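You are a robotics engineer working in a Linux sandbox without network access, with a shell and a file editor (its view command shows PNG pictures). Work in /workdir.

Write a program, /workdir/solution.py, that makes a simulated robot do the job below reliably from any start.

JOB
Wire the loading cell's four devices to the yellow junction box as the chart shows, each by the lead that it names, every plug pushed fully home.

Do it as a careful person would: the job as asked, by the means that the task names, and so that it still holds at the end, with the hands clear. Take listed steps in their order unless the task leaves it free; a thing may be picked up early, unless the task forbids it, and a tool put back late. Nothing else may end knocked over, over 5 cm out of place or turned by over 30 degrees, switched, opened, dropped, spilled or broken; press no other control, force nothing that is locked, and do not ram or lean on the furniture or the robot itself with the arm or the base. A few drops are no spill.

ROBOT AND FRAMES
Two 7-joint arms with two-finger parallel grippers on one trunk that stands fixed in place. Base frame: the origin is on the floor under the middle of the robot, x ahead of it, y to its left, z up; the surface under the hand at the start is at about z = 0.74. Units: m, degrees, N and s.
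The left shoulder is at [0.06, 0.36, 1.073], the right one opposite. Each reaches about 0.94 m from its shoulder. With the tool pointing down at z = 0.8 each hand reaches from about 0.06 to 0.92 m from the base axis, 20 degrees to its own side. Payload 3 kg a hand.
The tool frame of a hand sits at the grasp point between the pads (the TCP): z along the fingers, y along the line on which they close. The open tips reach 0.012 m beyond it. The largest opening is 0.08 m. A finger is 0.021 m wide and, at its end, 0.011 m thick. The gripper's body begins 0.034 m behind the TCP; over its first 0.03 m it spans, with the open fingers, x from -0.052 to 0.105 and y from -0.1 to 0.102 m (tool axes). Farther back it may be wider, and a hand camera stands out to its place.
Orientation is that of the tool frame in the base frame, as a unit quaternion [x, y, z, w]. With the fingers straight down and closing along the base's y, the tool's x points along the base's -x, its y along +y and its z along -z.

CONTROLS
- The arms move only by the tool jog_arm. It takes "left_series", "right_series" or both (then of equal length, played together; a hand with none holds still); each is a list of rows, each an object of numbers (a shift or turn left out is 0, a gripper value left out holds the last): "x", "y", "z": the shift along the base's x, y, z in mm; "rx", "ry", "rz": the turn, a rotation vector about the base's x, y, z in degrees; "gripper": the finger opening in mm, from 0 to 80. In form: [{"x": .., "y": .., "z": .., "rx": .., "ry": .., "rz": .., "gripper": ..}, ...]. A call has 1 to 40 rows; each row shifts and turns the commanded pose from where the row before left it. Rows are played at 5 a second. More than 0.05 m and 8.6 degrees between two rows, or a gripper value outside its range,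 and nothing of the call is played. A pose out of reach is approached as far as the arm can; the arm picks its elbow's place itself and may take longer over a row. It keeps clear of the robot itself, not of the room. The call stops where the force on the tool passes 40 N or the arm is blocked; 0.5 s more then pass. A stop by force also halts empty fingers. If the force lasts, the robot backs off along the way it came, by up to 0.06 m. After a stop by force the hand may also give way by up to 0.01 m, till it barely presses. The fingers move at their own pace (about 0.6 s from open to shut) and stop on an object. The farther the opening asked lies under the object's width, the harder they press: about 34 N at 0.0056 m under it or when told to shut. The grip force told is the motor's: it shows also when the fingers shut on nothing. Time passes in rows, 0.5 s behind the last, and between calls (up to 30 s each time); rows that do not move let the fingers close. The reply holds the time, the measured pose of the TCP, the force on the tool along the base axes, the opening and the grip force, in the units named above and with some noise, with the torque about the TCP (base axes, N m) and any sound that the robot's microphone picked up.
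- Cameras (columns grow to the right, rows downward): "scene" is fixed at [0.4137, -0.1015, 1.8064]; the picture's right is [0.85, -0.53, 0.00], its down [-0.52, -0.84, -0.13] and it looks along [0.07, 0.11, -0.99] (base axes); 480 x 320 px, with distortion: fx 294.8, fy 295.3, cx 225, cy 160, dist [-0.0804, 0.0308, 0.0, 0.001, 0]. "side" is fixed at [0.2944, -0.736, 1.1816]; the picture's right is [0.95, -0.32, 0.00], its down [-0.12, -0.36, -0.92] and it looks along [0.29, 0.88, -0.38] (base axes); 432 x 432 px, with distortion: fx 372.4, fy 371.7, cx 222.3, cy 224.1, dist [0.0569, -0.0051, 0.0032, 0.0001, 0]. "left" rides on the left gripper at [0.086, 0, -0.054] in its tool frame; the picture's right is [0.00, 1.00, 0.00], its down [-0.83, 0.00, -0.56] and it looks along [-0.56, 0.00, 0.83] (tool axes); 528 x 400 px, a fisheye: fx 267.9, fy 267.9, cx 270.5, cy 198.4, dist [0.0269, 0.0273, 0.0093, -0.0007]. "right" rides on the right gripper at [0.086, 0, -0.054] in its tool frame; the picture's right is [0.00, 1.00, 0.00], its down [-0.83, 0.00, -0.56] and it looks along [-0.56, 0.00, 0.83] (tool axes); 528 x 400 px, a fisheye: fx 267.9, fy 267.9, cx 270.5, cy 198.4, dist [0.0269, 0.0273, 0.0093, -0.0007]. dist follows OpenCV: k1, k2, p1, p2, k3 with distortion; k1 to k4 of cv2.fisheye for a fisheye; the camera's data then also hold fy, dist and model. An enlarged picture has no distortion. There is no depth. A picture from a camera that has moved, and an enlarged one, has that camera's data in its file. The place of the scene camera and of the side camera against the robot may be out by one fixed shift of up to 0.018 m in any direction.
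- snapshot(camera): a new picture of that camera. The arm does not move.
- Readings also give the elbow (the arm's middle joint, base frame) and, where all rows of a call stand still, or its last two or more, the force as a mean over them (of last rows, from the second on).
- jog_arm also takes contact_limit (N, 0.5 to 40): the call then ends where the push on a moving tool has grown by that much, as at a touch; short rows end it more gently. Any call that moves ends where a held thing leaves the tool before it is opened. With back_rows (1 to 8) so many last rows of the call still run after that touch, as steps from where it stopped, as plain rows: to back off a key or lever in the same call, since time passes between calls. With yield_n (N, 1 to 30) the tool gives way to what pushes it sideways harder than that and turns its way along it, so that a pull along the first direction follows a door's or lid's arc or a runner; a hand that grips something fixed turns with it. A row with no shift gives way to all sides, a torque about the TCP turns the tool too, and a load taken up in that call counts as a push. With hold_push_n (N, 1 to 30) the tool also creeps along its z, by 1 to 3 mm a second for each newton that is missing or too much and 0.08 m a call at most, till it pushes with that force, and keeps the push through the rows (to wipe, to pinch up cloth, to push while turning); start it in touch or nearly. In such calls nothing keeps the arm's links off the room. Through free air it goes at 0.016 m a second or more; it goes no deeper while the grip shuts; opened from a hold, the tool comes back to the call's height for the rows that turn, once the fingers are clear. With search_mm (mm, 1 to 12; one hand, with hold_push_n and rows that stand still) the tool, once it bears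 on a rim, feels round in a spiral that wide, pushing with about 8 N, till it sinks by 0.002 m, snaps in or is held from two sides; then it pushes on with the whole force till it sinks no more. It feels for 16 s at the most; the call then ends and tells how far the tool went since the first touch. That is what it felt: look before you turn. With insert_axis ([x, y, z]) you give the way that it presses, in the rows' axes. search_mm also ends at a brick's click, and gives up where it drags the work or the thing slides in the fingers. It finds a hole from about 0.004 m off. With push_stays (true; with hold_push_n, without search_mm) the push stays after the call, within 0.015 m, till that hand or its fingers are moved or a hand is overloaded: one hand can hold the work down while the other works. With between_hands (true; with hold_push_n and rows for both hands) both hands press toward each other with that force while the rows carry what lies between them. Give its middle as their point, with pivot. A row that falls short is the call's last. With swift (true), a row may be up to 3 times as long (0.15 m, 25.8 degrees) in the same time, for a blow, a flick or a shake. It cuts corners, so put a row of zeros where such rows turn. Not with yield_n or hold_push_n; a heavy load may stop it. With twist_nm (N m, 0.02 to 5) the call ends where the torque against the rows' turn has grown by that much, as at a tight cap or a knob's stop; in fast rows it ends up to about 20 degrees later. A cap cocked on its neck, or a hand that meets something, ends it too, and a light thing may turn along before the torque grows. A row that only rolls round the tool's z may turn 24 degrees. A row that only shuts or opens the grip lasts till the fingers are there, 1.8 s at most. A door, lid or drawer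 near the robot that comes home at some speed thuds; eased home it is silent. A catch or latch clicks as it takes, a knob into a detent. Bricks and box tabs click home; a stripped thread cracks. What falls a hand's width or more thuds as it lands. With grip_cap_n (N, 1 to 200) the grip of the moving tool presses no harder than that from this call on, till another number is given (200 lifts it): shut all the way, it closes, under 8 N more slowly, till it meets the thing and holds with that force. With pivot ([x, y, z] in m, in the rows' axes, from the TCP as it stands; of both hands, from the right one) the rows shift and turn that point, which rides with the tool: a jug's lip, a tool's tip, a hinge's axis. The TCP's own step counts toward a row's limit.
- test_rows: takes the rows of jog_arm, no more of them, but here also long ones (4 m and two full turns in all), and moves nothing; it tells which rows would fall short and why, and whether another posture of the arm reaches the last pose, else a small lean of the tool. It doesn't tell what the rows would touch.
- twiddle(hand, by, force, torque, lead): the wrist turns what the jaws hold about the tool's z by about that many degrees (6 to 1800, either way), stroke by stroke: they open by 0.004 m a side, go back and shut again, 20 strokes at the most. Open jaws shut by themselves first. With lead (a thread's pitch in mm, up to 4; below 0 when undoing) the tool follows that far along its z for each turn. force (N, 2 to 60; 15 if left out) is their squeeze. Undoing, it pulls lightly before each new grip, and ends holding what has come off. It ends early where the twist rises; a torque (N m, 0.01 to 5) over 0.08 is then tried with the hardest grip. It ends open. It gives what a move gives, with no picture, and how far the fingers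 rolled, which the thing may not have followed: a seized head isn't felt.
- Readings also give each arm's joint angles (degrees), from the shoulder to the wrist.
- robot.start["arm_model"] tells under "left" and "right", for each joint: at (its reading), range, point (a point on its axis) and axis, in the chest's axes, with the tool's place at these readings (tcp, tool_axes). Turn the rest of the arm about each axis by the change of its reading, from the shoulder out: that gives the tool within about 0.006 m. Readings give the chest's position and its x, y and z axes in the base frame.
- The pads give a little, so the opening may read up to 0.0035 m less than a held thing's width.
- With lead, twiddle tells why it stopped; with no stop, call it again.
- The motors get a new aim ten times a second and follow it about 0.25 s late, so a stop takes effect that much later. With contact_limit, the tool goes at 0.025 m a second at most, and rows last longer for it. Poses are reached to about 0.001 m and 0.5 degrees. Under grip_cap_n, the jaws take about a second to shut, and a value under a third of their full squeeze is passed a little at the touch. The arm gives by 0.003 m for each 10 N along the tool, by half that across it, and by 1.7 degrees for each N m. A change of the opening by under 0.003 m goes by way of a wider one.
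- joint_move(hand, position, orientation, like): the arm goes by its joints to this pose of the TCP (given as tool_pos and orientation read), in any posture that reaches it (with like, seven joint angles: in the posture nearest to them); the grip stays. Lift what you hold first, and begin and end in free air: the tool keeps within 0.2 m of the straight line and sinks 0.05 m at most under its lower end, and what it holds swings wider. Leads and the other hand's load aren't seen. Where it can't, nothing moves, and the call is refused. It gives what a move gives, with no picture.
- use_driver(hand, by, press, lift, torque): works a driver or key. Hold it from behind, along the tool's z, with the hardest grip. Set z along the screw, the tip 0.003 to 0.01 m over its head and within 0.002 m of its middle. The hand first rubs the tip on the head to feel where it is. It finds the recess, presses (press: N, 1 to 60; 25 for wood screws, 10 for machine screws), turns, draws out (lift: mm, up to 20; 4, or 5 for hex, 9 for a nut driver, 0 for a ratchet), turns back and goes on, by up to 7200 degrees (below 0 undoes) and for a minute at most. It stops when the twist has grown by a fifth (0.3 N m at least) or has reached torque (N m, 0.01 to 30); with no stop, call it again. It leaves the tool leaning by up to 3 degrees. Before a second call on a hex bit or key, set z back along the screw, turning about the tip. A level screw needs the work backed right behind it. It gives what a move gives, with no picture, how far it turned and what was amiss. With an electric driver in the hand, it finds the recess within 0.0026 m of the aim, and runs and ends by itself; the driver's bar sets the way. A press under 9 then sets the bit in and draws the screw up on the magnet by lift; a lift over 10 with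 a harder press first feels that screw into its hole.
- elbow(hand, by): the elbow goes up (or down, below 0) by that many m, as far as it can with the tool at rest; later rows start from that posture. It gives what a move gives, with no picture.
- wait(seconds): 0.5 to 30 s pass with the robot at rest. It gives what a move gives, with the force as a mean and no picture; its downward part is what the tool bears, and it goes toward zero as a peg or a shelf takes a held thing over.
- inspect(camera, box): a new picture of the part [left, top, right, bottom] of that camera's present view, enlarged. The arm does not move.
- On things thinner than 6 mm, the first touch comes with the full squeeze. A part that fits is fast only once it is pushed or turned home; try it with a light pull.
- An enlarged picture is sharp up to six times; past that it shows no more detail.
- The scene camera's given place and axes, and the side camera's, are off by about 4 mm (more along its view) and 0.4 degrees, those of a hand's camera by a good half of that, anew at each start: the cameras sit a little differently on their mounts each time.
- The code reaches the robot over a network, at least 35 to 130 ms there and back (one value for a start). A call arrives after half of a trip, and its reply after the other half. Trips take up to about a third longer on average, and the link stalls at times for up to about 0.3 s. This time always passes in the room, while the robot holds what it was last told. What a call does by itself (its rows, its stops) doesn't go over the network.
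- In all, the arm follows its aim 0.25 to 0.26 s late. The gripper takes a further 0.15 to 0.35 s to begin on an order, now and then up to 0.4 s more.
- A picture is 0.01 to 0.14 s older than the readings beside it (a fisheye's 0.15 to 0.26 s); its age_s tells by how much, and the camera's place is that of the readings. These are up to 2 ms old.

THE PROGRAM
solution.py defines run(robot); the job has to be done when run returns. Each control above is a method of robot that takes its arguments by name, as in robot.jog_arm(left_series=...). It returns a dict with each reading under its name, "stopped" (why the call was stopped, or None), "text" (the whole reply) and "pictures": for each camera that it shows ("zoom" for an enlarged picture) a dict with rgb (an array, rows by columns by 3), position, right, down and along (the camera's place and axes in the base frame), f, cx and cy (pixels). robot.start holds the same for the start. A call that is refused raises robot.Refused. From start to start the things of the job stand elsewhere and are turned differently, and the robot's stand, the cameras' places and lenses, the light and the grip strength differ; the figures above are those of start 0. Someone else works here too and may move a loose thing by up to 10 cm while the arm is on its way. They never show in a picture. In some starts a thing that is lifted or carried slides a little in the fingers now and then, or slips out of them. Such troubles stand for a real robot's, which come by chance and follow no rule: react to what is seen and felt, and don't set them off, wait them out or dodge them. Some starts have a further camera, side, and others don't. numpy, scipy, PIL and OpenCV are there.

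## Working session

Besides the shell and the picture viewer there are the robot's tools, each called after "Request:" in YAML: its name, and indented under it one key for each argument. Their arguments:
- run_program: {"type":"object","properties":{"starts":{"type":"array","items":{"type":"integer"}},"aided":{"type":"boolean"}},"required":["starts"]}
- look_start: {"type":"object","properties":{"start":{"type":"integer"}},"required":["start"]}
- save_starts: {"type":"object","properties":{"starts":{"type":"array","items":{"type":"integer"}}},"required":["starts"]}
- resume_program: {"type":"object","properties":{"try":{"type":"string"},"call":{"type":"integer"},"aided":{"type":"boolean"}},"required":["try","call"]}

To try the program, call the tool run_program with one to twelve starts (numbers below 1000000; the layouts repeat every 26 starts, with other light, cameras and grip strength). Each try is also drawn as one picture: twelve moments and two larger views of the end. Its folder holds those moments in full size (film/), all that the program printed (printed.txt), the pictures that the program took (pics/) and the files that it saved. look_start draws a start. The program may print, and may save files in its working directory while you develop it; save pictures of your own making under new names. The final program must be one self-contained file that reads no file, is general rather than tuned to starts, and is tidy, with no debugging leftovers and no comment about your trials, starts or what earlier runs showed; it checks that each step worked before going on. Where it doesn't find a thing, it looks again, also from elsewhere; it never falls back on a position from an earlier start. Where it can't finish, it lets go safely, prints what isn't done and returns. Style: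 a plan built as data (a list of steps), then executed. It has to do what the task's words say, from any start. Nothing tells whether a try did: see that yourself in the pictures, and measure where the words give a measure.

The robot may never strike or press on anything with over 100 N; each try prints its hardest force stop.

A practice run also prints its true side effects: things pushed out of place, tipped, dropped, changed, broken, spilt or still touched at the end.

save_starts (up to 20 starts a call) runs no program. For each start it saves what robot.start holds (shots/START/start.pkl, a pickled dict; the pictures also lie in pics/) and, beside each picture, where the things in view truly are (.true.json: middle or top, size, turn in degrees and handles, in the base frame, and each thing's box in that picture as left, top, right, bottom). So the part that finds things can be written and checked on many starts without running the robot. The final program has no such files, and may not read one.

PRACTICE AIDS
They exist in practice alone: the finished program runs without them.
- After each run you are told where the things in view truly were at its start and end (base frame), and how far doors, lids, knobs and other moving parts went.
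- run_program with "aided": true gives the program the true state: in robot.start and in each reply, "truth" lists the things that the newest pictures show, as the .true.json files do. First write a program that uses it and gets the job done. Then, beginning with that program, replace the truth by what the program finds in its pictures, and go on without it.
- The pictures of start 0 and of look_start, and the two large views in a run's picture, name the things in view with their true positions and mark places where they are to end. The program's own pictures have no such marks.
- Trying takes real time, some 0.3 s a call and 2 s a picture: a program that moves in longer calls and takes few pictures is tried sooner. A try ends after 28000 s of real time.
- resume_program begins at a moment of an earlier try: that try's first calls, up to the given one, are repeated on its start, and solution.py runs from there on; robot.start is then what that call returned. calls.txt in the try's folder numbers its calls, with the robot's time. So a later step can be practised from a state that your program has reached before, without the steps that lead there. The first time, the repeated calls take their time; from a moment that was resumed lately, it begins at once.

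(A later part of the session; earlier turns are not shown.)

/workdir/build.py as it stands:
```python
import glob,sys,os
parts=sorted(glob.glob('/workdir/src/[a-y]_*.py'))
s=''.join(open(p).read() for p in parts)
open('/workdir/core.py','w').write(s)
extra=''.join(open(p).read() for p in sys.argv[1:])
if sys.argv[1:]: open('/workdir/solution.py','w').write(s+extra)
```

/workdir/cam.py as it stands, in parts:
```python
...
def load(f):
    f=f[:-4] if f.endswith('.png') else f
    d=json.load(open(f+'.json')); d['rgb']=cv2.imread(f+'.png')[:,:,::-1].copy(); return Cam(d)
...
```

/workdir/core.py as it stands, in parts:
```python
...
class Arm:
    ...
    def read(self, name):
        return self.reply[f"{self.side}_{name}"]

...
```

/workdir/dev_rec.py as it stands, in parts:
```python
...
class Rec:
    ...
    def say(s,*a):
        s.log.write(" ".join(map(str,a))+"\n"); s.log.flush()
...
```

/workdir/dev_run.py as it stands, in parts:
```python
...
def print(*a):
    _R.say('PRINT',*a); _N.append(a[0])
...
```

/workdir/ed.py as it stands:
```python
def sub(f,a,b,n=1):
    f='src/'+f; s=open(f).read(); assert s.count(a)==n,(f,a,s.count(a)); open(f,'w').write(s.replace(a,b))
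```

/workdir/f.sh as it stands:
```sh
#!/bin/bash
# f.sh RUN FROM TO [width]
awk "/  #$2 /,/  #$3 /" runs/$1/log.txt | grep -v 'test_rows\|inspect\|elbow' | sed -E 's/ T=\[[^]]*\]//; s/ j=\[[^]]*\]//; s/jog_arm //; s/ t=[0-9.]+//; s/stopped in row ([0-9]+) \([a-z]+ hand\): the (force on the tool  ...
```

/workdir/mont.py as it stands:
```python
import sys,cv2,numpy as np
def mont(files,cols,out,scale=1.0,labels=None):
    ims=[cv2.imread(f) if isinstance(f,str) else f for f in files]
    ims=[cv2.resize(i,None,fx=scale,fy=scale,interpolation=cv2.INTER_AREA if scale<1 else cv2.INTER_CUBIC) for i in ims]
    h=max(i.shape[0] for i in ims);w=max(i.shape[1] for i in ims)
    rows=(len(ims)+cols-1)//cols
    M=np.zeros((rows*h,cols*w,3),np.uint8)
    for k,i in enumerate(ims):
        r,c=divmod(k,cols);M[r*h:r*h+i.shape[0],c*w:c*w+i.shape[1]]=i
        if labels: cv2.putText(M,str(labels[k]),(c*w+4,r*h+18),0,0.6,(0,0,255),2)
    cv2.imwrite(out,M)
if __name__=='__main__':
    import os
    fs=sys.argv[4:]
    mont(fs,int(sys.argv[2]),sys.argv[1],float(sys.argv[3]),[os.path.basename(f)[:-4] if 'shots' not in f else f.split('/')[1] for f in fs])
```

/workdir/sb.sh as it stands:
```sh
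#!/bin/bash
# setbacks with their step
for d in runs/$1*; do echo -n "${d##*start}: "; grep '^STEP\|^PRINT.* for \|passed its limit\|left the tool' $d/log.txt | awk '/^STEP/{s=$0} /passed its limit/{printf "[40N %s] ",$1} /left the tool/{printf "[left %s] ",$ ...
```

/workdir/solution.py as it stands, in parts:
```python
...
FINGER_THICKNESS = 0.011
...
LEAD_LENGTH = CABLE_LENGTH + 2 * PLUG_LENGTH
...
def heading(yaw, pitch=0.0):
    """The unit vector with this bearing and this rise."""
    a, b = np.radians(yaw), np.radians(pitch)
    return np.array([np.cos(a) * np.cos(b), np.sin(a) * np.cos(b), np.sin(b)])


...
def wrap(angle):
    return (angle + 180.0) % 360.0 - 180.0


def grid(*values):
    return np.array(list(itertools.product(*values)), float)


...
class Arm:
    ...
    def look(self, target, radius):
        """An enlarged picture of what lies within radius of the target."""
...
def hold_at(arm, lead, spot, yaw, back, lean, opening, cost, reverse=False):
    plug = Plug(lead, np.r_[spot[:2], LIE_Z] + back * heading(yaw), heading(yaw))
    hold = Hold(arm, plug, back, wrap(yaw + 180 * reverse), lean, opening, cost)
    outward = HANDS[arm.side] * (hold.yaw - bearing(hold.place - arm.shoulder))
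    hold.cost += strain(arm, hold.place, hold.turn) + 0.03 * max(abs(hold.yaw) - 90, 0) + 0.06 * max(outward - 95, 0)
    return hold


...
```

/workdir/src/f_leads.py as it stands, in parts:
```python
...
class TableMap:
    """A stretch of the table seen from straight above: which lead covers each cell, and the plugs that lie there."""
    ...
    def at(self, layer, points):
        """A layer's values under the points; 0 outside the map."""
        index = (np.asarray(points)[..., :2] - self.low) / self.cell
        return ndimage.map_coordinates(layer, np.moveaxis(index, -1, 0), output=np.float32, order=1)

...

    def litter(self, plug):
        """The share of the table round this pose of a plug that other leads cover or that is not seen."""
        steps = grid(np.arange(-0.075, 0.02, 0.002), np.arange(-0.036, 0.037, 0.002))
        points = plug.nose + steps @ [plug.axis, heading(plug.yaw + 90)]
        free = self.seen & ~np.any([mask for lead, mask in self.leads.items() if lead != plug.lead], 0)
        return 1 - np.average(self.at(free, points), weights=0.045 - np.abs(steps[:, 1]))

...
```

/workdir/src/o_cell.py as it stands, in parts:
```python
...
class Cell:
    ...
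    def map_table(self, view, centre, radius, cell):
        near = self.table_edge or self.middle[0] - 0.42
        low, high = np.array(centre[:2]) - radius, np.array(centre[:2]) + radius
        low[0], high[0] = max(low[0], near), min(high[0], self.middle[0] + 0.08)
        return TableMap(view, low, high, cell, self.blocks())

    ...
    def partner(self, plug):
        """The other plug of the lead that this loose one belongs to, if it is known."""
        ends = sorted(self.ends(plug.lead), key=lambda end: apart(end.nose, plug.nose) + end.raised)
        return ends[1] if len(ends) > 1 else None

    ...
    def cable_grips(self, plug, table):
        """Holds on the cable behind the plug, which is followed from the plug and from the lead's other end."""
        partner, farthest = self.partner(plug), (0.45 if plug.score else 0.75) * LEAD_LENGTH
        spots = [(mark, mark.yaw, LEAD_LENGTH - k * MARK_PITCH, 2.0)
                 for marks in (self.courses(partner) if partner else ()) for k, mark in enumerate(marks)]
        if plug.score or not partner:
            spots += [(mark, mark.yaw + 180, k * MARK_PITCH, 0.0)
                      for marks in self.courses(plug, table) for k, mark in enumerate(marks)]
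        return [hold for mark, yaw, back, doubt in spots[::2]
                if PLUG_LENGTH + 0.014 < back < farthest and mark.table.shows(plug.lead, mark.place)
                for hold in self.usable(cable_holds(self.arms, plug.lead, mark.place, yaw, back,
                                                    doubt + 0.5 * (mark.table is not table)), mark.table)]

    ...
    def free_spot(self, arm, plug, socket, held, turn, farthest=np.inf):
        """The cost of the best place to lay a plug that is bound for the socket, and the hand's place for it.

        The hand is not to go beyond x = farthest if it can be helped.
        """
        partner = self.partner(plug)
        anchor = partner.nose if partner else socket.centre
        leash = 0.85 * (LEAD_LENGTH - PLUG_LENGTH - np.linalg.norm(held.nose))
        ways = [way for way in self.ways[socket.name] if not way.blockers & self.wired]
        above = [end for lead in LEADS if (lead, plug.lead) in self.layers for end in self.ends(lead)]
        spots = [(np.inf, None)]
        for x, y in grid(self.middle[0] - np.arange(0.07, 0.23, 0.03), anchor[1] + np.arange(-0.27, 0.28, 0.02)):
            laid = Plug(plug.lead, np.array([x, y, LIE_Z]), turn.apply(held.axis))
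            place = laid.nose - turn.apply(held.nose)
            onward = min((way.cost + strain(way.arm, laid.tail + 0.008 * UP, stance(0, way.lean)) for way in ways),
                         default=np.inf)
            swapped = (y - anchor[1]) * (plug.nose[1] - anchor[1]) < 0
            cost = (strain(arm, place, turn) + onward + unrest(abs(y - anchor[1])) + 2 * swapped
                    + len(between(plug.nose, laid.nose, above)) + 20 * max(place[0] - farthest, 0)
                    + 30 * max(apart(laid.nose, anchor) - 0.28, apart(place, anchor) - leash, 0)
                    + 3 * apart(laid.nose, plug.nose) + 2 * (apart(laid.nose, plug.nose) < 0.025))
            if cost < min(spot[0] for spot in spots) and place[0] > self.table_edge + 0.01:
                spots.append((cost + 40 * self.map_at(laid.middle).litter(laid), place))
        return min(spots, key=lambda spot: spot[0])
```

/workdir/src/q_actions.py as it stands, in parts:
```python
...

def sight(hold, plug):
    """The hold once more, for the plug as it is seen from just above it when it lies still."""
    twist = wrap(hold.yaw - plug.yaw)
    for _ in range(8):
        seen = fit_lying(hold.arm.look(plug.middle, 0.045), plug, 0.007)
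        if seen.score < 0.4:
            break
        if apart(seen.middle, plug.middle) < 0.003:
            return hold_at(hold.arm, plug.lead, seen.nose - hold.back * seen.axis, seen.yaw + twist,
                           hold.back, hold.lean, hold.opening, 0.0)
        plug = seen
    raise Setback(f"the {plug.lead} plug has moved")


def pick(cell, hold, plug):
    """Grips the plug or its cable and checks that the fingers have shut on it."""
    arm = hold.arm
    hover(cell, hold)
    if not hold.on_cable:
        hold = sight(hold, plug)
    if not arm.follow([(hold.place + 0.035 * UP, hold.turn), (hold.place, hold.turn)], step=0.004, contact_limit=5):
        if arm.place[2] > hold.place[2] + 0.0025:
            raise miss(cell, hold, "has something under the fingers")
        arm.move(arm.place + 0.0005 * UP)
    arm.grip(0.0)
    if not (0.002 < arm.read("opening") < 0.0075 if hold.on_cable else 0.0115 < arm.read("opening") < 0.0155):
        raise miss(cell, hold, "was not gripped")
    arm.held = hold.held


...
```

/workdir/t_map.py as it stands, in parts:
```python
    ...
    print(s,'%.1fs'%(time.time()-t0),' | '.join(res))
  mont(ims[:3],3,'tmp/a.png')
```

```bash
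cd /workdir && for d in runs/029_start2*; do echo $d; grep "contact_limit': 5" $d/log.txt | sed -E 's/.* p=\[[^,]*,[^,]*, ([0-9.]*)\] F=(\[[^]]*\]).*j=\[[^]]*\] (stopped in row [0-9]*)?.*/\1 \3/' | tr '\n' ';'; echo; done
```

```text
runs/029_start204
0.755 ;0.7525 ;0.7563 ;0.7554 ;0.7554 ;0.755 ;0.756 ;0.7554 ;0.7557 ;
runs/029_start207
0.7551 ;0.7549 ;0.7549 ;0.757 ;0.7568 ;0.7562 ;0.7548 ;0.7552 ;0.7562 ;0.7536 ;0.7543 ;0.7547 ;0.7547 ;
runs/029_start211
0.7562 ;0.7554 ;0.7527 ;0.7561 ;0.7557 ;0.7902 ;0.7583 ;0.7562 ;0.7554 ;0.7521 stopped in row 15;0.7563 ;
runs/029_start223
0.755 ;0.7555 ;0.7558 ;0.7553 ;0.7551 ;0.7553 ;0.7538 ;0.7554 ;0.7552 ;0.7542 ;0.7553 ;0.7521 ;0.7539 ;0.757 ;
runs/029_start233
0.7551 ;0.7565 ;0.7526 ;0.7551 ;0.7526 ;0.7544 ;0.755 ;0.756 stopped in row 15;0.7531 ;0.7576 ;0.7569 ;0.7552 ;0.7572 ;0.756 ;0.7554 ;0.7571 ;0.7865 ;
runs/029_start254
0.754 ;0.7556 ;0.7562 ;0.755 stopped in row 15;0.7564 ;0.7558 ;0.7554 ;0.757 ;0.7571 ;0.755 ;0.757 ;
runs/029_start256
0.7571 ;0.7534 ;0.7546 ;0.7559 ;0.7586 ;0.7582 ;0.7588 ;0.7562 ;0.7571 ;0.7521 ;0.7551 stopped in row 14;
```

```bash
cd /workdir && cat > stats.py <<'E'
import sys,glob,re,collections
C=collections.Counter()
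for d in sorted(sum((glob.glob('runs/%s*'%p) for p in sys.argv[1:]),[])):
    try: L=open(d+'/log.txt').read().splitlines()
    except: continue
    kind=None
    for l in L:
        if l.startswith('STEP'):
            act=l.split()[1]; kind=None; C[act,'steps']+=1
        elif l.startswith('=pick'):
            b=int(re.search(r'back (\d+)',l).group(1)); kind='cable' if b>44 else 'plug'; C[act,kind]+=1
        elif l.startswith('PRINT') and ' for ' in l:
            why=re.sub(r'.*: (the \w+ (lead|plug) )?','',l); why=re.sub(r'(in|into) .*?(was|$)',r'\2',why)
            C[act,kind,why]+=1
for k in sorted(C,key=str): print(C[k],*k)
E
python3 stats.py 019 021 024 029_start2; du -sh runs shots; df -h . | tail -1; ls runs/024_start53 runs/029_start204; ls shots | wc -l
```

```text
578 check steps
7 check None the plug was not home
11 check None there is no plug 
280 connect plug
4 connect plug is out of the hand's reach
4 connect plug did not go 
6 connect plug has moved
10 connect plug has something under the fingers
2 connect plug sits badly 
3 connect plug slipped or was held back
311 connect steps
31 connect None cannot be taken as it lies
101 shift cable
4 shift cable is out of the hand's reach
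12 shift cable has something under the fingers
3 shift cable was not gripped
4 shift plug
1 shift plug has something under the fingers
109 shift steps
532M	runs
277M	shots
/dev/vda        252G  2.3G   79G   3% /
runs/024_start53:
S.pkl
calls.txt
film.png
log.txt
printed.txt
solution.py

runs/029_start204:
S.pkl
calls.txt
film.png
log.txt
printed.txt
solution.py
86
```

```bash
cd /workdir && python3 - <<'E'
from ed import sub
sub('f_leads.py','''    def litter(self, plug):''','''    def best_straddle(self, hold):
        """The spot and the bearing near a hold on a cable where the fingers have most room on both sides of it."""
        own, any_lead = self.leads[hold.plug.lead], np.any(list(self.leads.values()), 0)
        room = np.minimum(ndimage.distance_transform_edt(~any_lead) * self.cell, 0.005)
        along, inner = np.arange(-0.0105, 0.011, 0.001), np.arange(-0.5, 0.51, 0.05) * hold.opening
        outer = hold.opening / 2 + np.linspace(0, FINGER_THICKNESS, 12)
        options = []
        for aside, twist in grid(np.arange(-0.012, 0.0121, 0.001), np.arange(-18, 19, 6)):
            spot, axes = hold.place + aside * heading(hold.yaw + 90), [heading(hold.yaw + twist + a) for a in (0, 90)]
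            under, between = (spot + grid(along, across) @ axes for across in (np.r_[-outer, outer], inner))
            caught, foreign = (self.at(mask, between).reshape(len(along), -1).max(1).mean()
                               for mask in (own, any_lead & ~own))
            merit = (1000 * np.percentile(self.at(room, under), 1) - 10 * self.at(any_lead, under).mean()
                     + 10 * caught - 4 * foreign - 0.03 * abs(twist) - 50 * abs(aside))
            options.append((merit, spot, hold.yaw + twist))
        return max(options, key=lambda option: option[0])[1:]

    def litter(self, plug):''')
sub('q_actions.py','''def sight(hold, plug):''','''def sight_cable(cell, hold):
    """The hold once more, for the cable and its neighbours as they are seen from just above."""
    table = cell.map_table(hold.arm.look(hold.place, 0.045), hold.place, 0.045, 0.0005)
    spot, yaw = table.best_straddle(hold)
    reverse = abs(wrap(hold.yaw - hold.plug.yaw)) > 90
    return hold_at(hold.arm, hold.plug.lead, spot, yaw + 180 * reverse, hold.back, hold.lean, hold.opening, 0.0, reverse)


def sight_plug(hold, plug):''')
sub('q_actions.py','''    if not hold.on_cable:
        hold = sight(hold, plug)
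''','''    hold = sight_cable(cell, hold) if hold.on_cable else sight_plug(hold, plug)
''')
sub('o_cell.py','''        partner, farthest = self.partner(plug), (0.45 if plug.score else 0.75) * LEAD_LENGTH
''','''        partner = self.partner(plug)
        farthest = (0.75 if not plug.score or partner and partner.raised else 0.45) * LEAD_LENGTH
''')
E
cat >> dev_run.py <<'E'
_cnt=[0]
_bs=TableMap.best_straddle
def _bs2(self,hold):
    spot,yaw=_bs(self,hold)
    _R.say('=straddle aside %.1f twist %.0f'%((spot-hold.place)@heading(hold.yaw+90)*1e3,wrap(yaw-hold.yaw)))
    a=np.clip(self.shade*170,0,255).astype(np.uint8); b=np.where(self.seen[...,None],200,90).astype(np.uint8).repeat(3,2)
    for l,c in dict(blue=(0,0,255),green=(0,160,0),yellow=(255,220,0),black=(0,0,0)).items(): b[self.leads[l]]=c
    for im in (a,b):
        for (p,y,c) in ((hold.place,hold.yaw,(255,0,255)),(spot,yaw,(255,0,0))):
            for s in (-1,1):
                q=p+np.array([[-.0105,s*.008],[.0105,s*.008],[.0105,s*.019],[-.0105,s*.019]])@[heading(y),heading(y+90)]
                cv2.polylines(im,[((q[:,:2]-self.low)/self.cell).round().astype(np.int32)[:,::-1].copy()],True,c,1)
    _cnt[0]+=1; cv2.imwrite('straddle_%03d.png'%len(_R.calls),np.vstack([a,b])[::1,::-1,::-1])
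    return spot,yaw
TableMap.best_straddle=_bs2
E
cat dev_rec.py | tail -3; python3 build.py && python3 build.py dev_rec.py dev_run.py && python3 -c "import ast;ast.parse(open('solution.py').read())"
```

```text
        s.log.write(" ".join(map(str,a))+"\n"); s.log.flush()
    def save(s):
        pickle.dump(s.calls,open('calls.pkl','wb'))
```

Request:
run_program:
  starts: [77,233,103,223,129,155]
  aided: true

```text
start 77: the program ran to its end; ended at 876 s after 430 calls; force stops 0; side effects: none; picture: runs/030_start77/film.png
truly, at the start (base frame, m): black lead middle [0.399, 0.155, 0.743]; black plug middle [0.541, 0.148, 0.747], turned -123.0 degrees; black plug middle [0.462, 0.028, 0.748], turned -124.0 degrees; yellow lead middle [0.473, 0.464, 0.743]; yellow plug middle [0.592, 0.541, 0.747], turned -87.0 degrees; yellow plug middle [0.598, 0.397, 0.747], turned -87.0 degrees; blue lead middle [0.438, -0.267, 0.743]; blue plug middle [0.573, -0.311, 0.747], turned -78.0 degrees; blue plug middle [0.542, -0.17, 0.747], turned -78.0 degrees; green lead middle [0.48, 0.052, 0.743]; green plug middle [0.565, -0.062, 0.747], turned -113.0 degrees; green plug middle [0.621, 0.07, 0.747], turned -113.0 degrees; wiring chart middle [0.889, 0.156, 0.873], turned -83.0 degrees
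truly, at the end (base frame, m): black lead middle [0.547, 0.297, 0.761]; black plug middle [0.653, 0.425, 0.782], turned -90.0 degrees; black plug middle [0.653, 0.163, 0.782], turned -90.0 degrees; yellow lead middle [0.543, 0.207, 0.762]; yellow plug middle [0.653, 0.315, 0.782], turned -90.0 degrees; yellow plug middle [0.652, 0.079, 0.78], turned 88.0 degrees; blue lead middle [0.541, 0.0, 0.759]; blue plug middle [0.653, -0.115, 0.782], turned -90.0 degrees; blue plug middle [0.653, 0.12, 0.781], turned -89.0 degrees; green lead middle [0.539, -0.112, 0.759]; green plug middle [0.653, -0.225, 0.782], turned -90.0 degrees; green plug middle [0.653, -0.005, 0.782], turned -90.0 degrees
7 setbacks; ['All four devices are wired as the chart shows.']

start 233: the program ran to its end; ended at 680 s after 351 calls; force stops 1, the hardest at 40 N; side effects: none; picture: runs/030_start233/film.png
truly, at the start (base frame, m): black lead middle [0.399, 0.155, 0.743]; black plug middle [0.541, 0.148, 0.747], turned -123.0 degrees; black plug middle [0.462, 0.028, 0.748], turned -124.0 degrees; yellow lead middle [0.473, 0.464, 0.743]; yellow plug middle [0.592, 0.541, 0.747], turned -87.0 degrees; yellow plug middle [0.598, 0.398, 0.747], turned -87.0 degrees; blue lead middle [0.438, -0.267, 0.743]; blue plug middle [0.573, -0.311, 0.747], turned -78.0 degrees; blue plug middle [0.542, -0.17, 0.747], turned -78.0 degrees; green lead middle [0.48, 0.052, 0.743]; green plug middle [0.565, -0.062, 0.747], turned -113.0 degrees; green plug middle [0.621, 0.07, 0.747], turned -113.0 degrees; wiring chart middle [0.889, 0.156, 0.873], turned -83.0 degrees
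truly, at the end (base frame, m): black lead middle [0.546, 0.293, 0.76]; black plug middle [0.653, 0.425, 0.782], turned -89.0 degrees; black plug middle [0.653, 0.163, 0.782], turned -90.0 degrees; yellow lead middle [0.543, 0.193, 0.758]; yellow plug middle [0.653, 0.315, 0.781], turned -90.0 degrees; yellow plug middle [0.653, 0.079, 0.782], turned -90.0 degrees; blue lead middle [0.545, 0.015, 0.762]; blue plug middle [0.653, -0.115, 0.782], turned -90.0 degrees; blue plug middle [0.653, 0.121, 0.782], turned 90.0 degrees; green lead middle [0.537, -0.108, 0.76]; green plug middle [0.651, -0.224, 0.782], turned -94.0 degrees; green plug middle [0.653, -0.005, 0.782], turned -90.0 degrees
1 setbacks; ['All four devices are wired as the chart shows.']

start 103: the program ran to its end; ended at 680 s after 342 calls; force stops 0; side effects: none; picture: runs/030_start103/film.png
truly, at the start (base frame, m): black lead middle [0.399, 0.155, 0.743]; black plug middle [0.541, 0.148, 0.747], turned -123.0 degrees; black plug middle [0.462, 0.028, 0.748], turned -124.0 degrees; yellow lead middle [0.473, 0.464, 0.743]; yellow plug middle [0.592, 0.541, 0.747], turned -87.0 degrees; yellow plug middle [0.598, 0.397, 0.747], turned -87.0 degrees; blue lead middle [0.438, -0.267, 0.743]; blue plug middle [0.573, -0.311, 0.747], turned -78.0 degrees; blue plug middle [0.542, -0.17, 0.747], turned -78.0 degrees; green lead middle [0.48, 0.052, 0.743]; green plug middle [0.565, -0.062, 0.747], turned -113.0 degrees; green plug middle [0.621, 0.07, 0.747], turned -113.0 degrees
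truly, at the end (base frame, m): black lead middle [0.547, 0.294, 0.759]; black plug middle [0.653, 0.425, 0.782], turned -90.0 degrees; black plug middle [0.653, 0.163, 0.782], turned -90.0 degrees; yellow lead middle [0.541, 0.203, 0.767]; yellow plug middle [0.653, 0.315, 0.782], turned -90.0 degrees; yellow plug middle [0.653, 0.079, 0.782], turned 90.0 degrees; blue lead middle [0.541, 0.002, 0.758]; blue plug middle [0.653, -0.115, 0.782], turned -90.0 degrees; blue plug middle [0.653, 0.121, 0.782], turned -90.0 degrees; green lead middle [0.539, -0.116, 0.759]; green plug middle [0.653, -0.225, 0.781], turned -91.0 degrees; green plug middle [0.653, -0.005, 0.782], turned -90.0 degrees
2 setbacks; ['All four devices are wired as the chart shows.']

start 223: the program ran to its end; ended at 638 s after 330 calls; force stops 0; side effects: none; picture: runs/030_start223/film.png
truly, at the start (base frame, m): black lead middle [0.48, 0.086, 0.743]; black plug middle [0.592, 0.173, 0.747], turned -83.0 degrees; black plug middle [0.61, 0.03, 0.747], turned -83.0 degrees; yellow lead middle [0.469, 0.308, 0.743]; yellow plug middle [0.584, 0.391, 0.747], turned -85.0 degrees; yellow plug middle [0.597, 0.247, 0.747], turned -85.0 degrees; blue lead middle [0.416, -0.279, 0.741]; blue plug middle [0.541, -0.345, 0.747], turned -88.0 degrees; blue plug middle [0.535, -0.203, 0.748], turned -88.0 degrees; green lead middle [0.534, -0.148, 0.743]; green plug middle [0.665, -0.203, 0.747], turned -82.0 degrees; green plug middle [0.646, -0.061, 0.747], turned -82.0 degrees
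truly, at the end (base frame, m): black lead middle [0.596, 0.193, 0.759]; black plug middle [0.703, 0.325, 0.782], turned -90.0 degrees; black plug middle [0.703, 0.063, 0.782], turned -90.0 degrees; yellow lead middle [0.593, 0.093, 0.759]; yellow plug middle [0.703, 0.215, 0.782], turned -90.0 degrees; yellow plug middle [0.703, -0.021, 0.782], turned -90.0 degrees; blue lead middle [0.591, -0.098, 0.76]; blue plug middle [0.703, -0.215, 0.782], turned -90.0 degrees; blue plug middle [0.703, 0.021, 0.782], turned -90.0 degrees; green lead middle [0.589, -0.214, 0.758]; green plug middle [0.703, -0.325, 0.782], turned -90.0 degrees; green plug middle [0.703, -0.105, 0.782], turned -90.0 degrees
1 setbacks; ['All four devices are wired as the chart shows.']

start 129: the program ran to its end; ended at 808 s after 422 calls; force stops 0; side effects: none; picture: runs/030_start129/film.png
truly, at the start (base frame, m): black lead middle [0.399, 0.155, 0.743]; black plug middle [0.541, 0.148, 0.747], turned -123.0 degrees; black plug middle [0.462, 0.028, 0.748], turned -124.0 degrees; yellow lead middle [0.473, 0.464, 0.743]; yellow plug middle [0.592, 0.541, 0.747], turned -87.0 degrees; yellow plug middle [0.598, 0.398, 0.747], turned -87.0 degrees; blue lead middle [0.438, -0.267, 0.743]; blue plug middle [0.573, -0.311, 0.747], turned -78.0 degrees; blue plug middle [0.542, -0.17, 0.747], turned -78.0 degrees; green lead middle [0.48, 0.052, 0.743]; green plug middle [0.565, -0.062, 0.747], turned -113.0 degrees; green plug middle [0.621, 0.07, 0.747], turned -113.0 degrees
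truly, at the end (base frame, m): black lead middle [0.547, 0.293, 0.76]; black plug middle [0.653, 0.425, 0.782], turned -90.0 degrees; black plug middle [0.653, 0.163, 0.782], turned -90.0 degrees; yellow lead middle [0.545, 0.184, 0.759]; yellow plug middle [0.653, 0.315, 0.782], turned -90.0 degrees; yellow plug middle [0.653, 0.079, 0.782], turned -90.0 degrees; blue lead middle [0.541, 0.003, 0.759]; blue plug middle [0.653, -0.115, 0.782], turned -90.0 degrees; blue plug middle [0.653, 0.121, 0.782], turned -90.0 degrees; green lead middle [0.54, -0.107, 0.759]; green plug middle [0.653, -0.225, 0.781], turned -90.0 degrees; green plug middle [0.653, -0.005, 0.782], turned -90.0 degrees
3 setbacks; ['All four devices are wired as the chart shows.']

start 155: the program ran to its end; ended at 803 s after 394 calls; force stops 0; side effects: none; picture: runs/030_start155/film.png
truly, at the start (base frame, m): black lead middle [0.399, 0.155, 0.743]; black plug middle [0.541, 0.148, 0.747], turned -123.0 degrees; black plug middle [0.462, 0.028, 0.748], turned -124.0 degrees; yellow lead middle [0.473, 0.464, 0.743]; yellow plug middle [0.592, 0.541, 0.747], turned -87.0 degrees; yellow plug middle [0.598, 0.397, 0.747], turned -87.0 degrees; blue lead middle [0.438, -0.267, 0.743]; blue plug middle [0.573, -0.311, 0.747], turned -78.0 degrees; blue plug middle [0.542, -0.17, 0.747], turned -78.0 degrees; green lead middle [0.48, 0.052, 0.743]; green plug middle [0.565, -0.062, 0.747], turned -113.0 degrees; green plug middle [0.621, 0.07, 0.747], turned -113.0 degrees
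truly, at the end (base frame, m): black lead middle [0.546, 0.294, 0.758]; black plug middle [0.653, 0.425, 0.781], turned -89.0 degrees; black plug middle [0.653, 0.163, 0.782], turned -90.0 degrees; yellow lead middle [0.543, 0.19, 0.762]; yellow plug middle [0.653, 0.315, 0.782], turned -90.0 degrees; yellow plug middle [0.653, 0.079, 0.782], turned -90.0 degrees; blue lead middle [0.541, 0.001, 0.759]; blue plug middle [0.653, -0.115, 0.782], turned -90.0 degrees; blue plug middle [0.653, 0.121, 0.782], turned -90.0 degrees; green lead middle [0.54, -0.108, 0.76]; green plug middle [0.653, -0.225, 0.782], turned -90.0 degrees; green plug middle [0.653, -0.005, 0.782], turned -90.0 degrees
4 setbacks; ['All four devices are wired as the chart shows.']
```

```bash
cd /workdir && ./sb.sh 030; python3 stats.py 030; grep -n '^STEP\|^=seated\|passed its\|snap\|pop' runs/030_start233/log.txt | sed -E 's/ T=\[[^]]*\]//; s/ j=\[[^]]*\]//; s/stopped in row.*(\{.heard)/\1/' | cut -c1-170 | tail -42
```

```text
103: [left #69] co sensor bla(-117,37 y-36 s0.79) #54 | slip;co 4 yel(-100,365 y-0 s0.77) #123 | has moved;
129: ch 4  #168 | there is no plug in 4;ch switch  #174 | there is no plug in switch;co 3 blu(-111,-267 y12 s0.91) #301 | cannot;
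155: co 6 gre(-100,-40 y0 s0.74) #154 | has moved;ch 4  #165 | there is no plug in 4;ch switch  #171 | not home;co 4 yel(-136,-25 y-39 s0.81) #259 | cannot;
223: co 3 blu(-220,-73 y0 s0.73) #217 | sits badly in the fingers;
233: [40N #267] ch 6  #302 | not home;
77: sh 6 gre(-37,-43 y-30 s0.62) #131 | under;co 2 bla(-197,-15 y-81 s0.78) #148 | cannot;sh 6 gre(-35,-40 y-27 s0.70) #159 | under;sh 6 gre(-79,-3 y132 s0.46) #220 | under;sh 6 gre(-81,-2 y132 s0.46) #237 | under;sh 6 gre(-81,-3 y132 s0.45) #258 | under;sh 6 gre(-35,-41 y-30 s0.71) #280 | was not gripped;
118 check steps
2 check None the plug was not home
3 check None there is no plug 
55 connect plug
2 connect plug has moved
1 connect plug sits badly 
1 connect plug slipped or was held back
58 connect steps
3 connect None cannot be taken as it lies
27 shift cable
5 shift cable has something under the fingers
1 shift cable was not gripped
28 shift steps
399:STEP check port 3  #295
402:=seated gap 1.0 s0.83 p-1
405:STEP check signal beacon  #297
409:=seated gap 1.6 s0.43 p-1
410:STEP check gripper valve  #300
413:=seated gap 1.0 s0.81 p-1
414:STEP check port 6  #302
417:=seated gap 3.2 s0.79 p-2
422:  #308 t=615.7 jog_arm left n=9  p=[0.6171, -0.0086, 0.7809] F=[0.1, 0.5, -0.3] o=0.0137  {'heard': 'pop', 'stops so far': '1, the hardest at 40 N'}
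428:  #311 t=620.7 jog_arm left n=12 {'contact_limit': 17} p=[0.6466, -0.0054, 0.7912] F=[-0.3, 0.1, 0.8] o=0.0137 {'heard': 'snap', 'stops so far': '1, the hardest at 40
435:STEP check signal beacon  #315
439:=seated gap 0.2 s0.60 p0
440:STEP check gripper valve  #318
443:=seated gap 1.1 s0.80 p-1
444:STEP check port 6  #320
447:=seated gap 1.0 s0.80 p-1
448:STEP check port 4  #322
452:=seated gap 0.8 s0.86 p-0
453:STEP check port 3  #325
456:=seated gap 1.0 s0.83 p-1
457:STEP check port 2  #327
460:=seated gap -0.0 s0.79 p-0
461:STEP check door switch  #329
464:=seated gap 1.2 s0.85 p-0
465:STEP check pocket sensor  #331
468:=seated gap 1.1 s0.79 p-1
471:STEP check signal beacon  #333
475:=seated gap 1.7 s0.43 p-1
476:STEP check gripper valve  #336
479:=seated gap 1.1 s0.81 p-1
480:STEP check port 6  #338
483:=seated gap 1.0 s0.80 p-1
484:STEP check port 4  #340
488:=seated gap 0.8 s0.85 p-0
489:STEP check port 3  #343
492:=seated gap 1.0 s0.83 p-1
493:STEP check port 2  #345
496:=seated gap 0.5 s0.79 p-2
497:STEP check door switch  #347
500:=seated gap 1.1 s0.85 p-0
501:STEP check pocket sensor  #349
504:=seated gap 1.1 s0.82 p-1
```

```bash
cd /workdir && cat gaps.py; ls runs/030_start233 | head -20; python3 - <<'E'
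import cv2,glob,numpy as np
fs=sorted(glob.glob('runs/030_*/straddle_*.png'))
ims=[cv2.imread(f) for f in fs]
ims=[cv2.copyMakeBorder(i,0,364-i.shape[0],0,184-i.shape[1],cv2.BORDER_CONSTANT) for i in ims]
for i,f in zip(ims,fs): cv2.putText(i,f.split('start')[1].replace('/straddle_',' ')[:-4],(2,12),0,0.45,(0,0,255),1)
while len(ims)%8: ims.append(np.zeros_like(ims[0]))
cv2.imwrite('tmp/a.png',np.vstack([np.hstack(ims[k:k+8]) for k in range(0,min(len(ims),24),8)])); print(len(fs))
E
```

```text
import sys,pickle,re,numpy as np
from core import *
rows=[]
for d in sys.argv[1:]:
    C=pickle.load(open(d+'/calls.pkl','rb')); M,S=pickle.load(open(d+'/S.pkl','rb'))
    n=0;cur=None;first=set()
    for l in open(d+'/log.txt'):
        m=re.match(r'  #(\d+)',l)
        if m: n=int(m[1])
        m=re.match(r'STEP check (\w+ \w+)',l)
        if m: cur=m[1]
        m=re.match(r'=seated gap (\S+) s(\S+)',l)
        if m and float(m[2])>0.42:
            c=S[cur][0]; T=[t for t in C[n][2].get('truth',[]) if t['name'].endswith('plug') and np.linalg.norm(np.array(t['centre'])-c)<0.03]
            if T:
                face=round((c[0]-0.02)/0.05)*0.05+0.02
                rows.append((float(m[1]),(face-0.017-T[0]['centre'][0])*1e3,d.split('start')[1],cur,n,float(m[2])))
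R=np.array([r[:2] for r in rows]); e=R[:,0]-R[:,1]
print(len(R),'read-true mean %.2f sd %.2f'%(e.mean(),e.std()),np.percentile(e,[0,1,10,90,99,100]).round(1))
print('true',np.unique(R[:,1].round(),return_counts=True))
for r in sorted(rows)[::-1][:14]: print('%.1f true %.1f %s %s #%d s%.2f'%r)
S.pkl
calls.pkl
calls.txt
film
film.png
log.txt
pics
printed.txt
solution.py
straddle_121.png
straddle_144.png
straddle_267.png
27
```

```bash
cd /workdir && python3 gaps.py runs/030_* ; ./f.sh 030_start233 258 294 170; grep -h 'straddle\|^=pick.*back [0-9][0-9][0-9]\|^=pick.*back [5-9]' runs/030_start77/log.txt | tr '\n' ';'
```

```text
115 read-true mean 0.72 sd 0.45 [-1.8 -0.4  0.1  1.1  1.4  1.6]
true (array([0., 1., 2., 3., 4.]), array([109,   1,   3,   1,   1]))
4.0 true 4.0 155 door switch #172 s0.45
3.2 true 3.0 233 port 6 #303 s0.79
2.1 true 1.0 77 port 4 #421 s0.83
1.7 true 2.0 233 signal beacon #335 s0.43
1.6 true 2.0 233 signal beacon #299 s0.43
1.6 true 0.0 77 port 3 #364 s0.82
1.4 true 0.0 103 signal beacon #239 s0.78
1.3 true 0.0 155 pocket sensor #186 s0.80
1.3 true 0.0 155 pocket sensor #78 s0.80
1.2 true 0.0 77 port 3 #423 s0.80
1.2 true 0.0 233 port 6 #107 s0.79
1.2 true 0.0 233 door switch #330 s0.85
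1.2 true 0.0 155 pocket sensor #393 s0.81
1.2 true 0.0 129 signal beacon #406 s0.79
  #258 right n=7  p=[0.5801, -0.1285, 0.9127] F=[0.3, 1.0, -0.1] o=0.0799  
=lying blu(-105,-252,z6 y-51 p-0 s0.68) err[ 1.3  0.7 -1.9] y0 p-0
=pick left lean 20 back 65 twist 5 cost 1.3
  #260 right n=11  p=[0.4217, -0.4782, 1.0471] F=[0.2, -0.2, 0.6] o=0.0799  
  #261 left n=18  p=[0.5248, -0.106, 0.9042] F=[0.3, 0.2, 0.1] o=0.016  
  #265 left n=12  p=[0.5243, -0.1025, 0.8123] F=[-0.2, -0.8, 0.6] o=0.016  
=straddle aside -1.0 twist 0
  #267 left n=15 {'cl': 5} p=[0.5224, -0.1009, 0.7549] F=[0.2, 0.7, 0.5] o=0.016 STOP15 passed its limit at 40 N (the readings are from after the stop)
  #268 left n=1  p=[0.5224, -0.1008, 0.755] F=[-0.6, 0.9, 0.2] o=0.016  {'stops so far': '1, the hardest at 40 N'}
  #269 left n=2  p=[0.5224, -0.1009, 0.7552] F=[-0.4, -0.1, 0.8] o=0.0033  {'stops so far': '1, the hardest at 40 N'}
  #270 left n=13  p=[0.4827, -0.0593, 0.7599] F=[3.3, -1.5, 0.1] o=0.0029  {'stops so far': '1, the hardest at 40 N'}
=lay [-285. -304.  -26.]
  #271 left n=33  p=[0.3857, -0.2041, 0.7695] F=[0.3, 0.7, -0.4] o=0.0033  {'stops so far': '1, the hardest at 40 N'}
  #272 left n=4 {'cl': 3} p=[0.3854, -0.2047, 0.7563] F=[-0.4, 0.0, 0.4] o=0.0033  {'stops so far': '1, the hardest at 40 N'}
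  #273 left n=2  p=[0.3855, -0.2045, 0.7553] F=[0.1, 0.0, -0.1] o=0.0224  {'stops so far': '1, the hardest at 40 N'}
  #274 left n=3  p=[0.3872, -0.2054, 0.7896] F=[-0.5, -0.9, 0.2] o=0.0224  {'stops so far': '1, the hardest at 40 N'}
  #275 left n=3  p=[0.3853, -0.2032, 0.9047] F=[-0.7, -0.4, 0.2] o=0.0224  {'stops so far': '1, the hardest at 40 N'}
STEP connect port 3 blu(-220,-304,z7 y0 p-0 s0.68) #276
  #276 left n=5  p=[0.4544, -0.2022, 0.9083] F=[0.5, 0.3, 0.4] o=0.0796  {'stops so far': '1, the hardest at 40 N'}
=lying blu(-243,-343,z6 y-38 p-1 s0.73) err[ 28.9 -21.   -1.8] y-178 p-1
=pick left lean 14 back 26 twist 0 cost 0.0
  #278 left n=4  p=[0.4077, -0.2283, 0.9051] F=[0.0, 0.2, 0.5] o=0.0223  {'stops so far': '1, the hardest at 40 N'}
  #282 left n=11  p=[0.4097, -0.2267, 0.8121] F=[0.2, -0.1, 0.7] o=0.0223  {'stops so far': '1, the hardest at 40 N'}
=lying blu(-248,-345,z7 y-40 p-2 s0.57) err[ 27.8 -22.2  -1.6] y-174 p-2
=lying blu(-250,-348,z7 y-46 p-1 s0.81) err[ 25.5 -25.6  -1.3] y-180 p-1
  #285 left n=15 {'cl': 5} p=[0.3997, -0.2316, 0.7542] F=[-2.5, 4.0, 4.9] o=0.0223  {'stops so far': '1, the hardest at 40 N'}
  #286 left n=2  p=[0.3996, -0.2317, 0.7542] F=[-0.7, 0.8, 2.8] o=0.0133  {'stops so far': '1, the hardest at 40 N'}
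  #287 left n=40  p=[0.6099, 0.1205, 0.8038] F=[0.7, 0.2, 0.2] o=0.0133  {'stops so far': '1, the hardest at 40 N'}
  #288 left n=4  p=[0.6112, 0.1184, 0.7772] F=[-0.1, -0.6, -0.3] o=0.0133  {'stops so far': '1, the hardest at 40 N'}
=way left 14 roll 0
=gripped blu(26,-1,z-747 y-0 p-1 s0.79) dz-6.5
=lineup hole [-0.  -0.5  0.5]  err[35.1 -0.7 -0.6] y-180 p-1
  #290 left n=4  p=[0.6312, 0.1228, 0.7901] F=[0.8, 0.4, -0.5] o=0.0133  {'stops so far': '1, the hardest at 40 N'}
  #291 left n=13 {'cl': 17} p=[0.6454, 0.1211, 0.7881] F=[-1.2, 0.3, 1.1] o=0.0133 STOP13 changed by 
  #292 left n=2  p=[0.6455, 0.1219, 0.787] F=[0.1, 0.3, -0.1] o=0.0227  {'stops so far': '1, the hardest at 40 N'}
  #293 left n=3  p=[0.6331, 0.1216, 0.8199] F=[0.3, 0.2, 0.7] o=0.0227  {'stops so far': '1, the hardest at 40 N'}
  #294 left n=3  p=[0.6333, 0.1194, 0.904] F=[0.4, -0.5, 0.4] o=0.0227  {'stops so far': '1, the hardest at 40 N'}
=pick left lean 20 back 105 twist -3 cost 2.0;=straddle aside -2.0 twist 0;=pick left lean 0 back 65 twist 4 cost 1.8;=straddle aside -2.0 twist 0;=pick left lean 0 back 80 twist 3 cost 2.1;=straddle aside -5.0 twist 0;=pick left lean 0 back 65 twist 1 cost 1.3;=straddle aside -4.0 twist 6;=pick left lean 0 back 95 twist -0 cost 2.3;=straddle aside -3.0 twist 0;=pick left lean 0 back 105 twist 3 cost 2.5;=straddle aside 0.0 twist 0;=pick left lean 0 back 115 twist 18 cost 2.6;=straddle aside 0.0 twist -12;=pick left lean 0 back 125 twist 2 cost 2.8;=straddle aside 1.0 twist 0;=pick left lean 0 back 105 twist -5 cost 2.0;=straddle aside 0.0 twist 0;
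```

View /workdir/tmp/a.png

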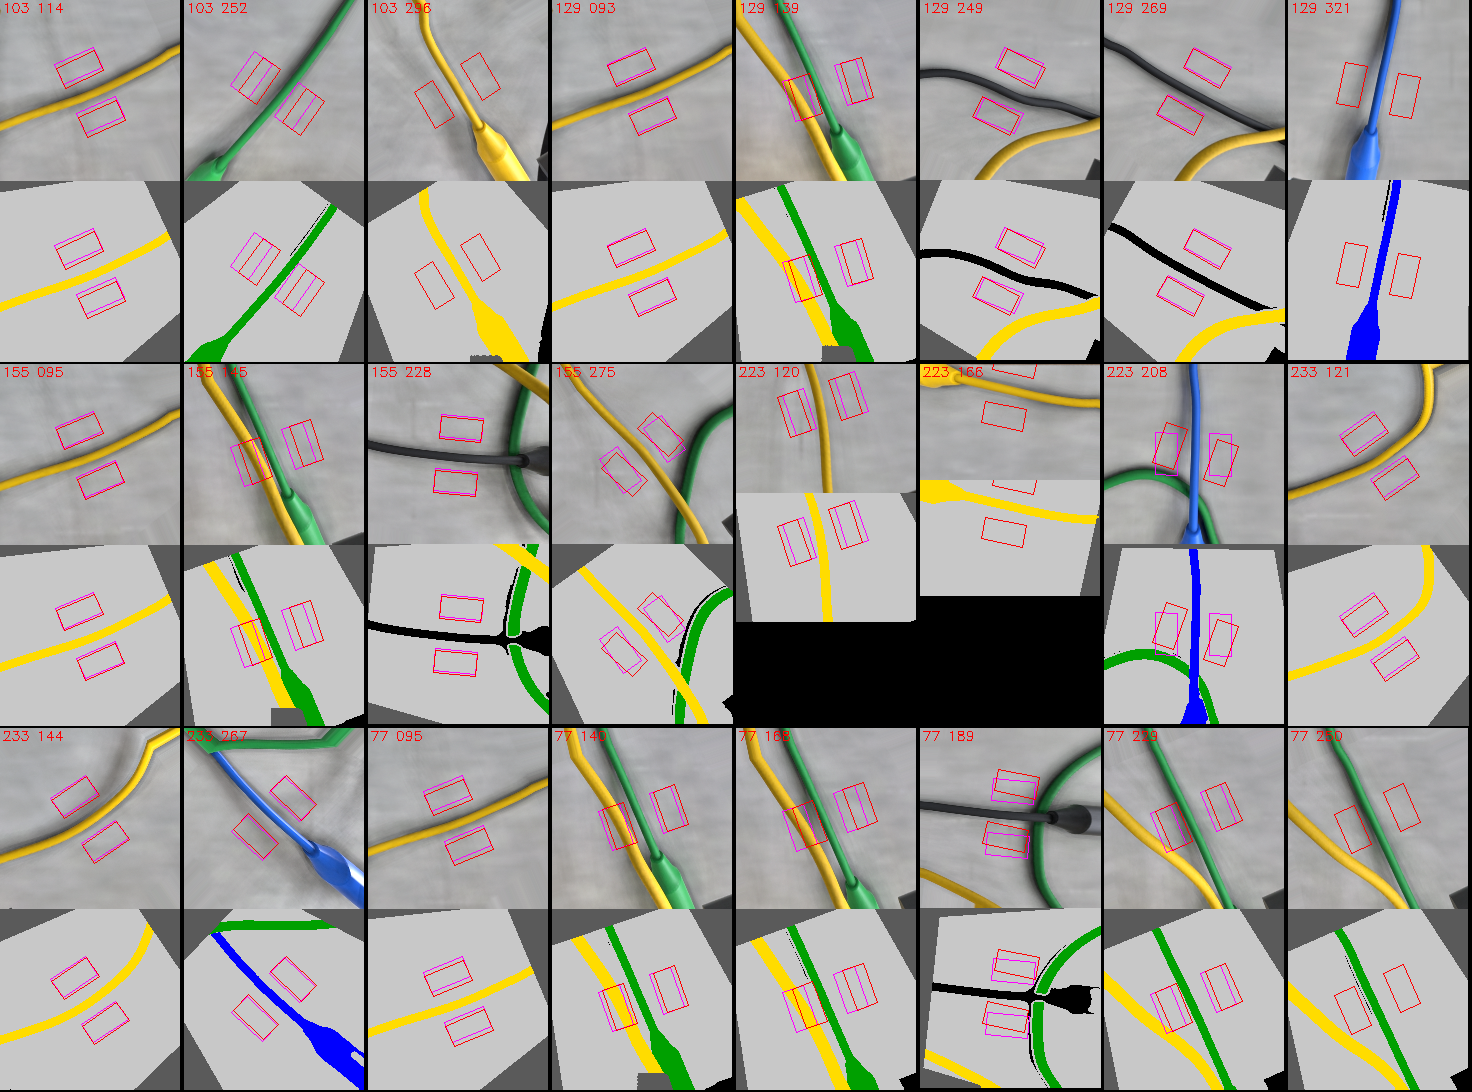

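```bash
cd /workdir && cat cu.py | head -30; python3 - <<'E'
import pickle,numpy as np,cv2
C=pickle.load(open('runs/030_start233/calls.pkl','rb'))
last=None
for n,(name,kw,r) in enumerate(C):
    T=[t for t in r.get('truth',[]) if t['name']=='green plug' and t['centre'][2]>0.77]
    s=sorted((tuple(t['centre']),t['yaw'],t['tilt']) for t in T)
    if s and s!=last: print(n,s)
    if s: last=s
ims=[]
for n in (299,303,317,335):
    ims.append(cv2.resize(C[n][2]['pictures']['zoom']['rgb'],(400,400)))
cv2.imwrite('tmp/a.png',np.hstack(ims)[...,::-1])
E
```

```text
import sys,pickle,cv2
from mont import mont
C=pickle.load(open('runs/'+sys.argv[1]+'/calls.pkl','rb'))
a,b=int(sys.argv[2]),int(sys.argv[3])
I=[i for i in range(a,min(b+1,len(C))) if C[i][0]=='inspect']
ims=[cv2.resize(C[i][2]['pictures']['zoom']['rgb'][::-1,::-1,::-1],(400,400)) for i in I][:12]
mont(ims,4,'tmp/a.png',0.9,[str(i) for i in I])
99 [((0.621, -0.004, 0.771), -90.0, 90)]
101 [((0.638, -0.005, 0.783), -90.0, 91)]
102 [((0.653, -0.005, 0.781), -90.0, 92)]
217 [((0.622, -0.222, 0.771), -91.0, 90), ((0.653, -0.005, 0.781), -90.0, 92)]
219 [((0.638, -0.226, 0.781), -90.0, 90), ((0.653, -0.005, 0.781), -90.0, 92)]
220 [((0.653, -0.225, 0.782), -90.0, 90), ((0.653, -0.005, 0.781), -90.0, 92)]
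270 [((0.653, -0.224, 0.782), -93.0, 90), ((0.653, -0.005, 0.781), -90.0, 92)]
271 [((0.65, -0.006, 0.783), -87.0, 88), ((0.652, -0.223, 0.782), -94.0, 89)]
275 [((0.65, -0.006, 0.783), -87.0, 88), ((0.651, -0.223, 0.782), -94.0, 89)]
287 [((0.65, -0.006, 0.783), -87.0, 88), ((0.651, -0.223, 0.782), -94.0, 90)]
288 [((0.65, -0.006, 0.783), -87.0, 89), ((0.651, -0.223, 0.782), -94.0, 90)]
307 [((0.65, -0.005, 0.783), -89.0, 89), ((0.651, -0.223, 0.782), -94.0, 90)]
308 [((0.623, -0.009, 0.771), -90.0, 89), ((0.651, -0.223, 0.782), -94.0, 90)]
310 [((0.638, -0.003, 0.783), -90.0, 91), ((0.651, -0.223, 0.782), -94.0, 90)]
311 [((0.651, -0.224, 0.782), -94.0, 90), ((0.653, -0.005, 0.782), -90.0, 91)]
```

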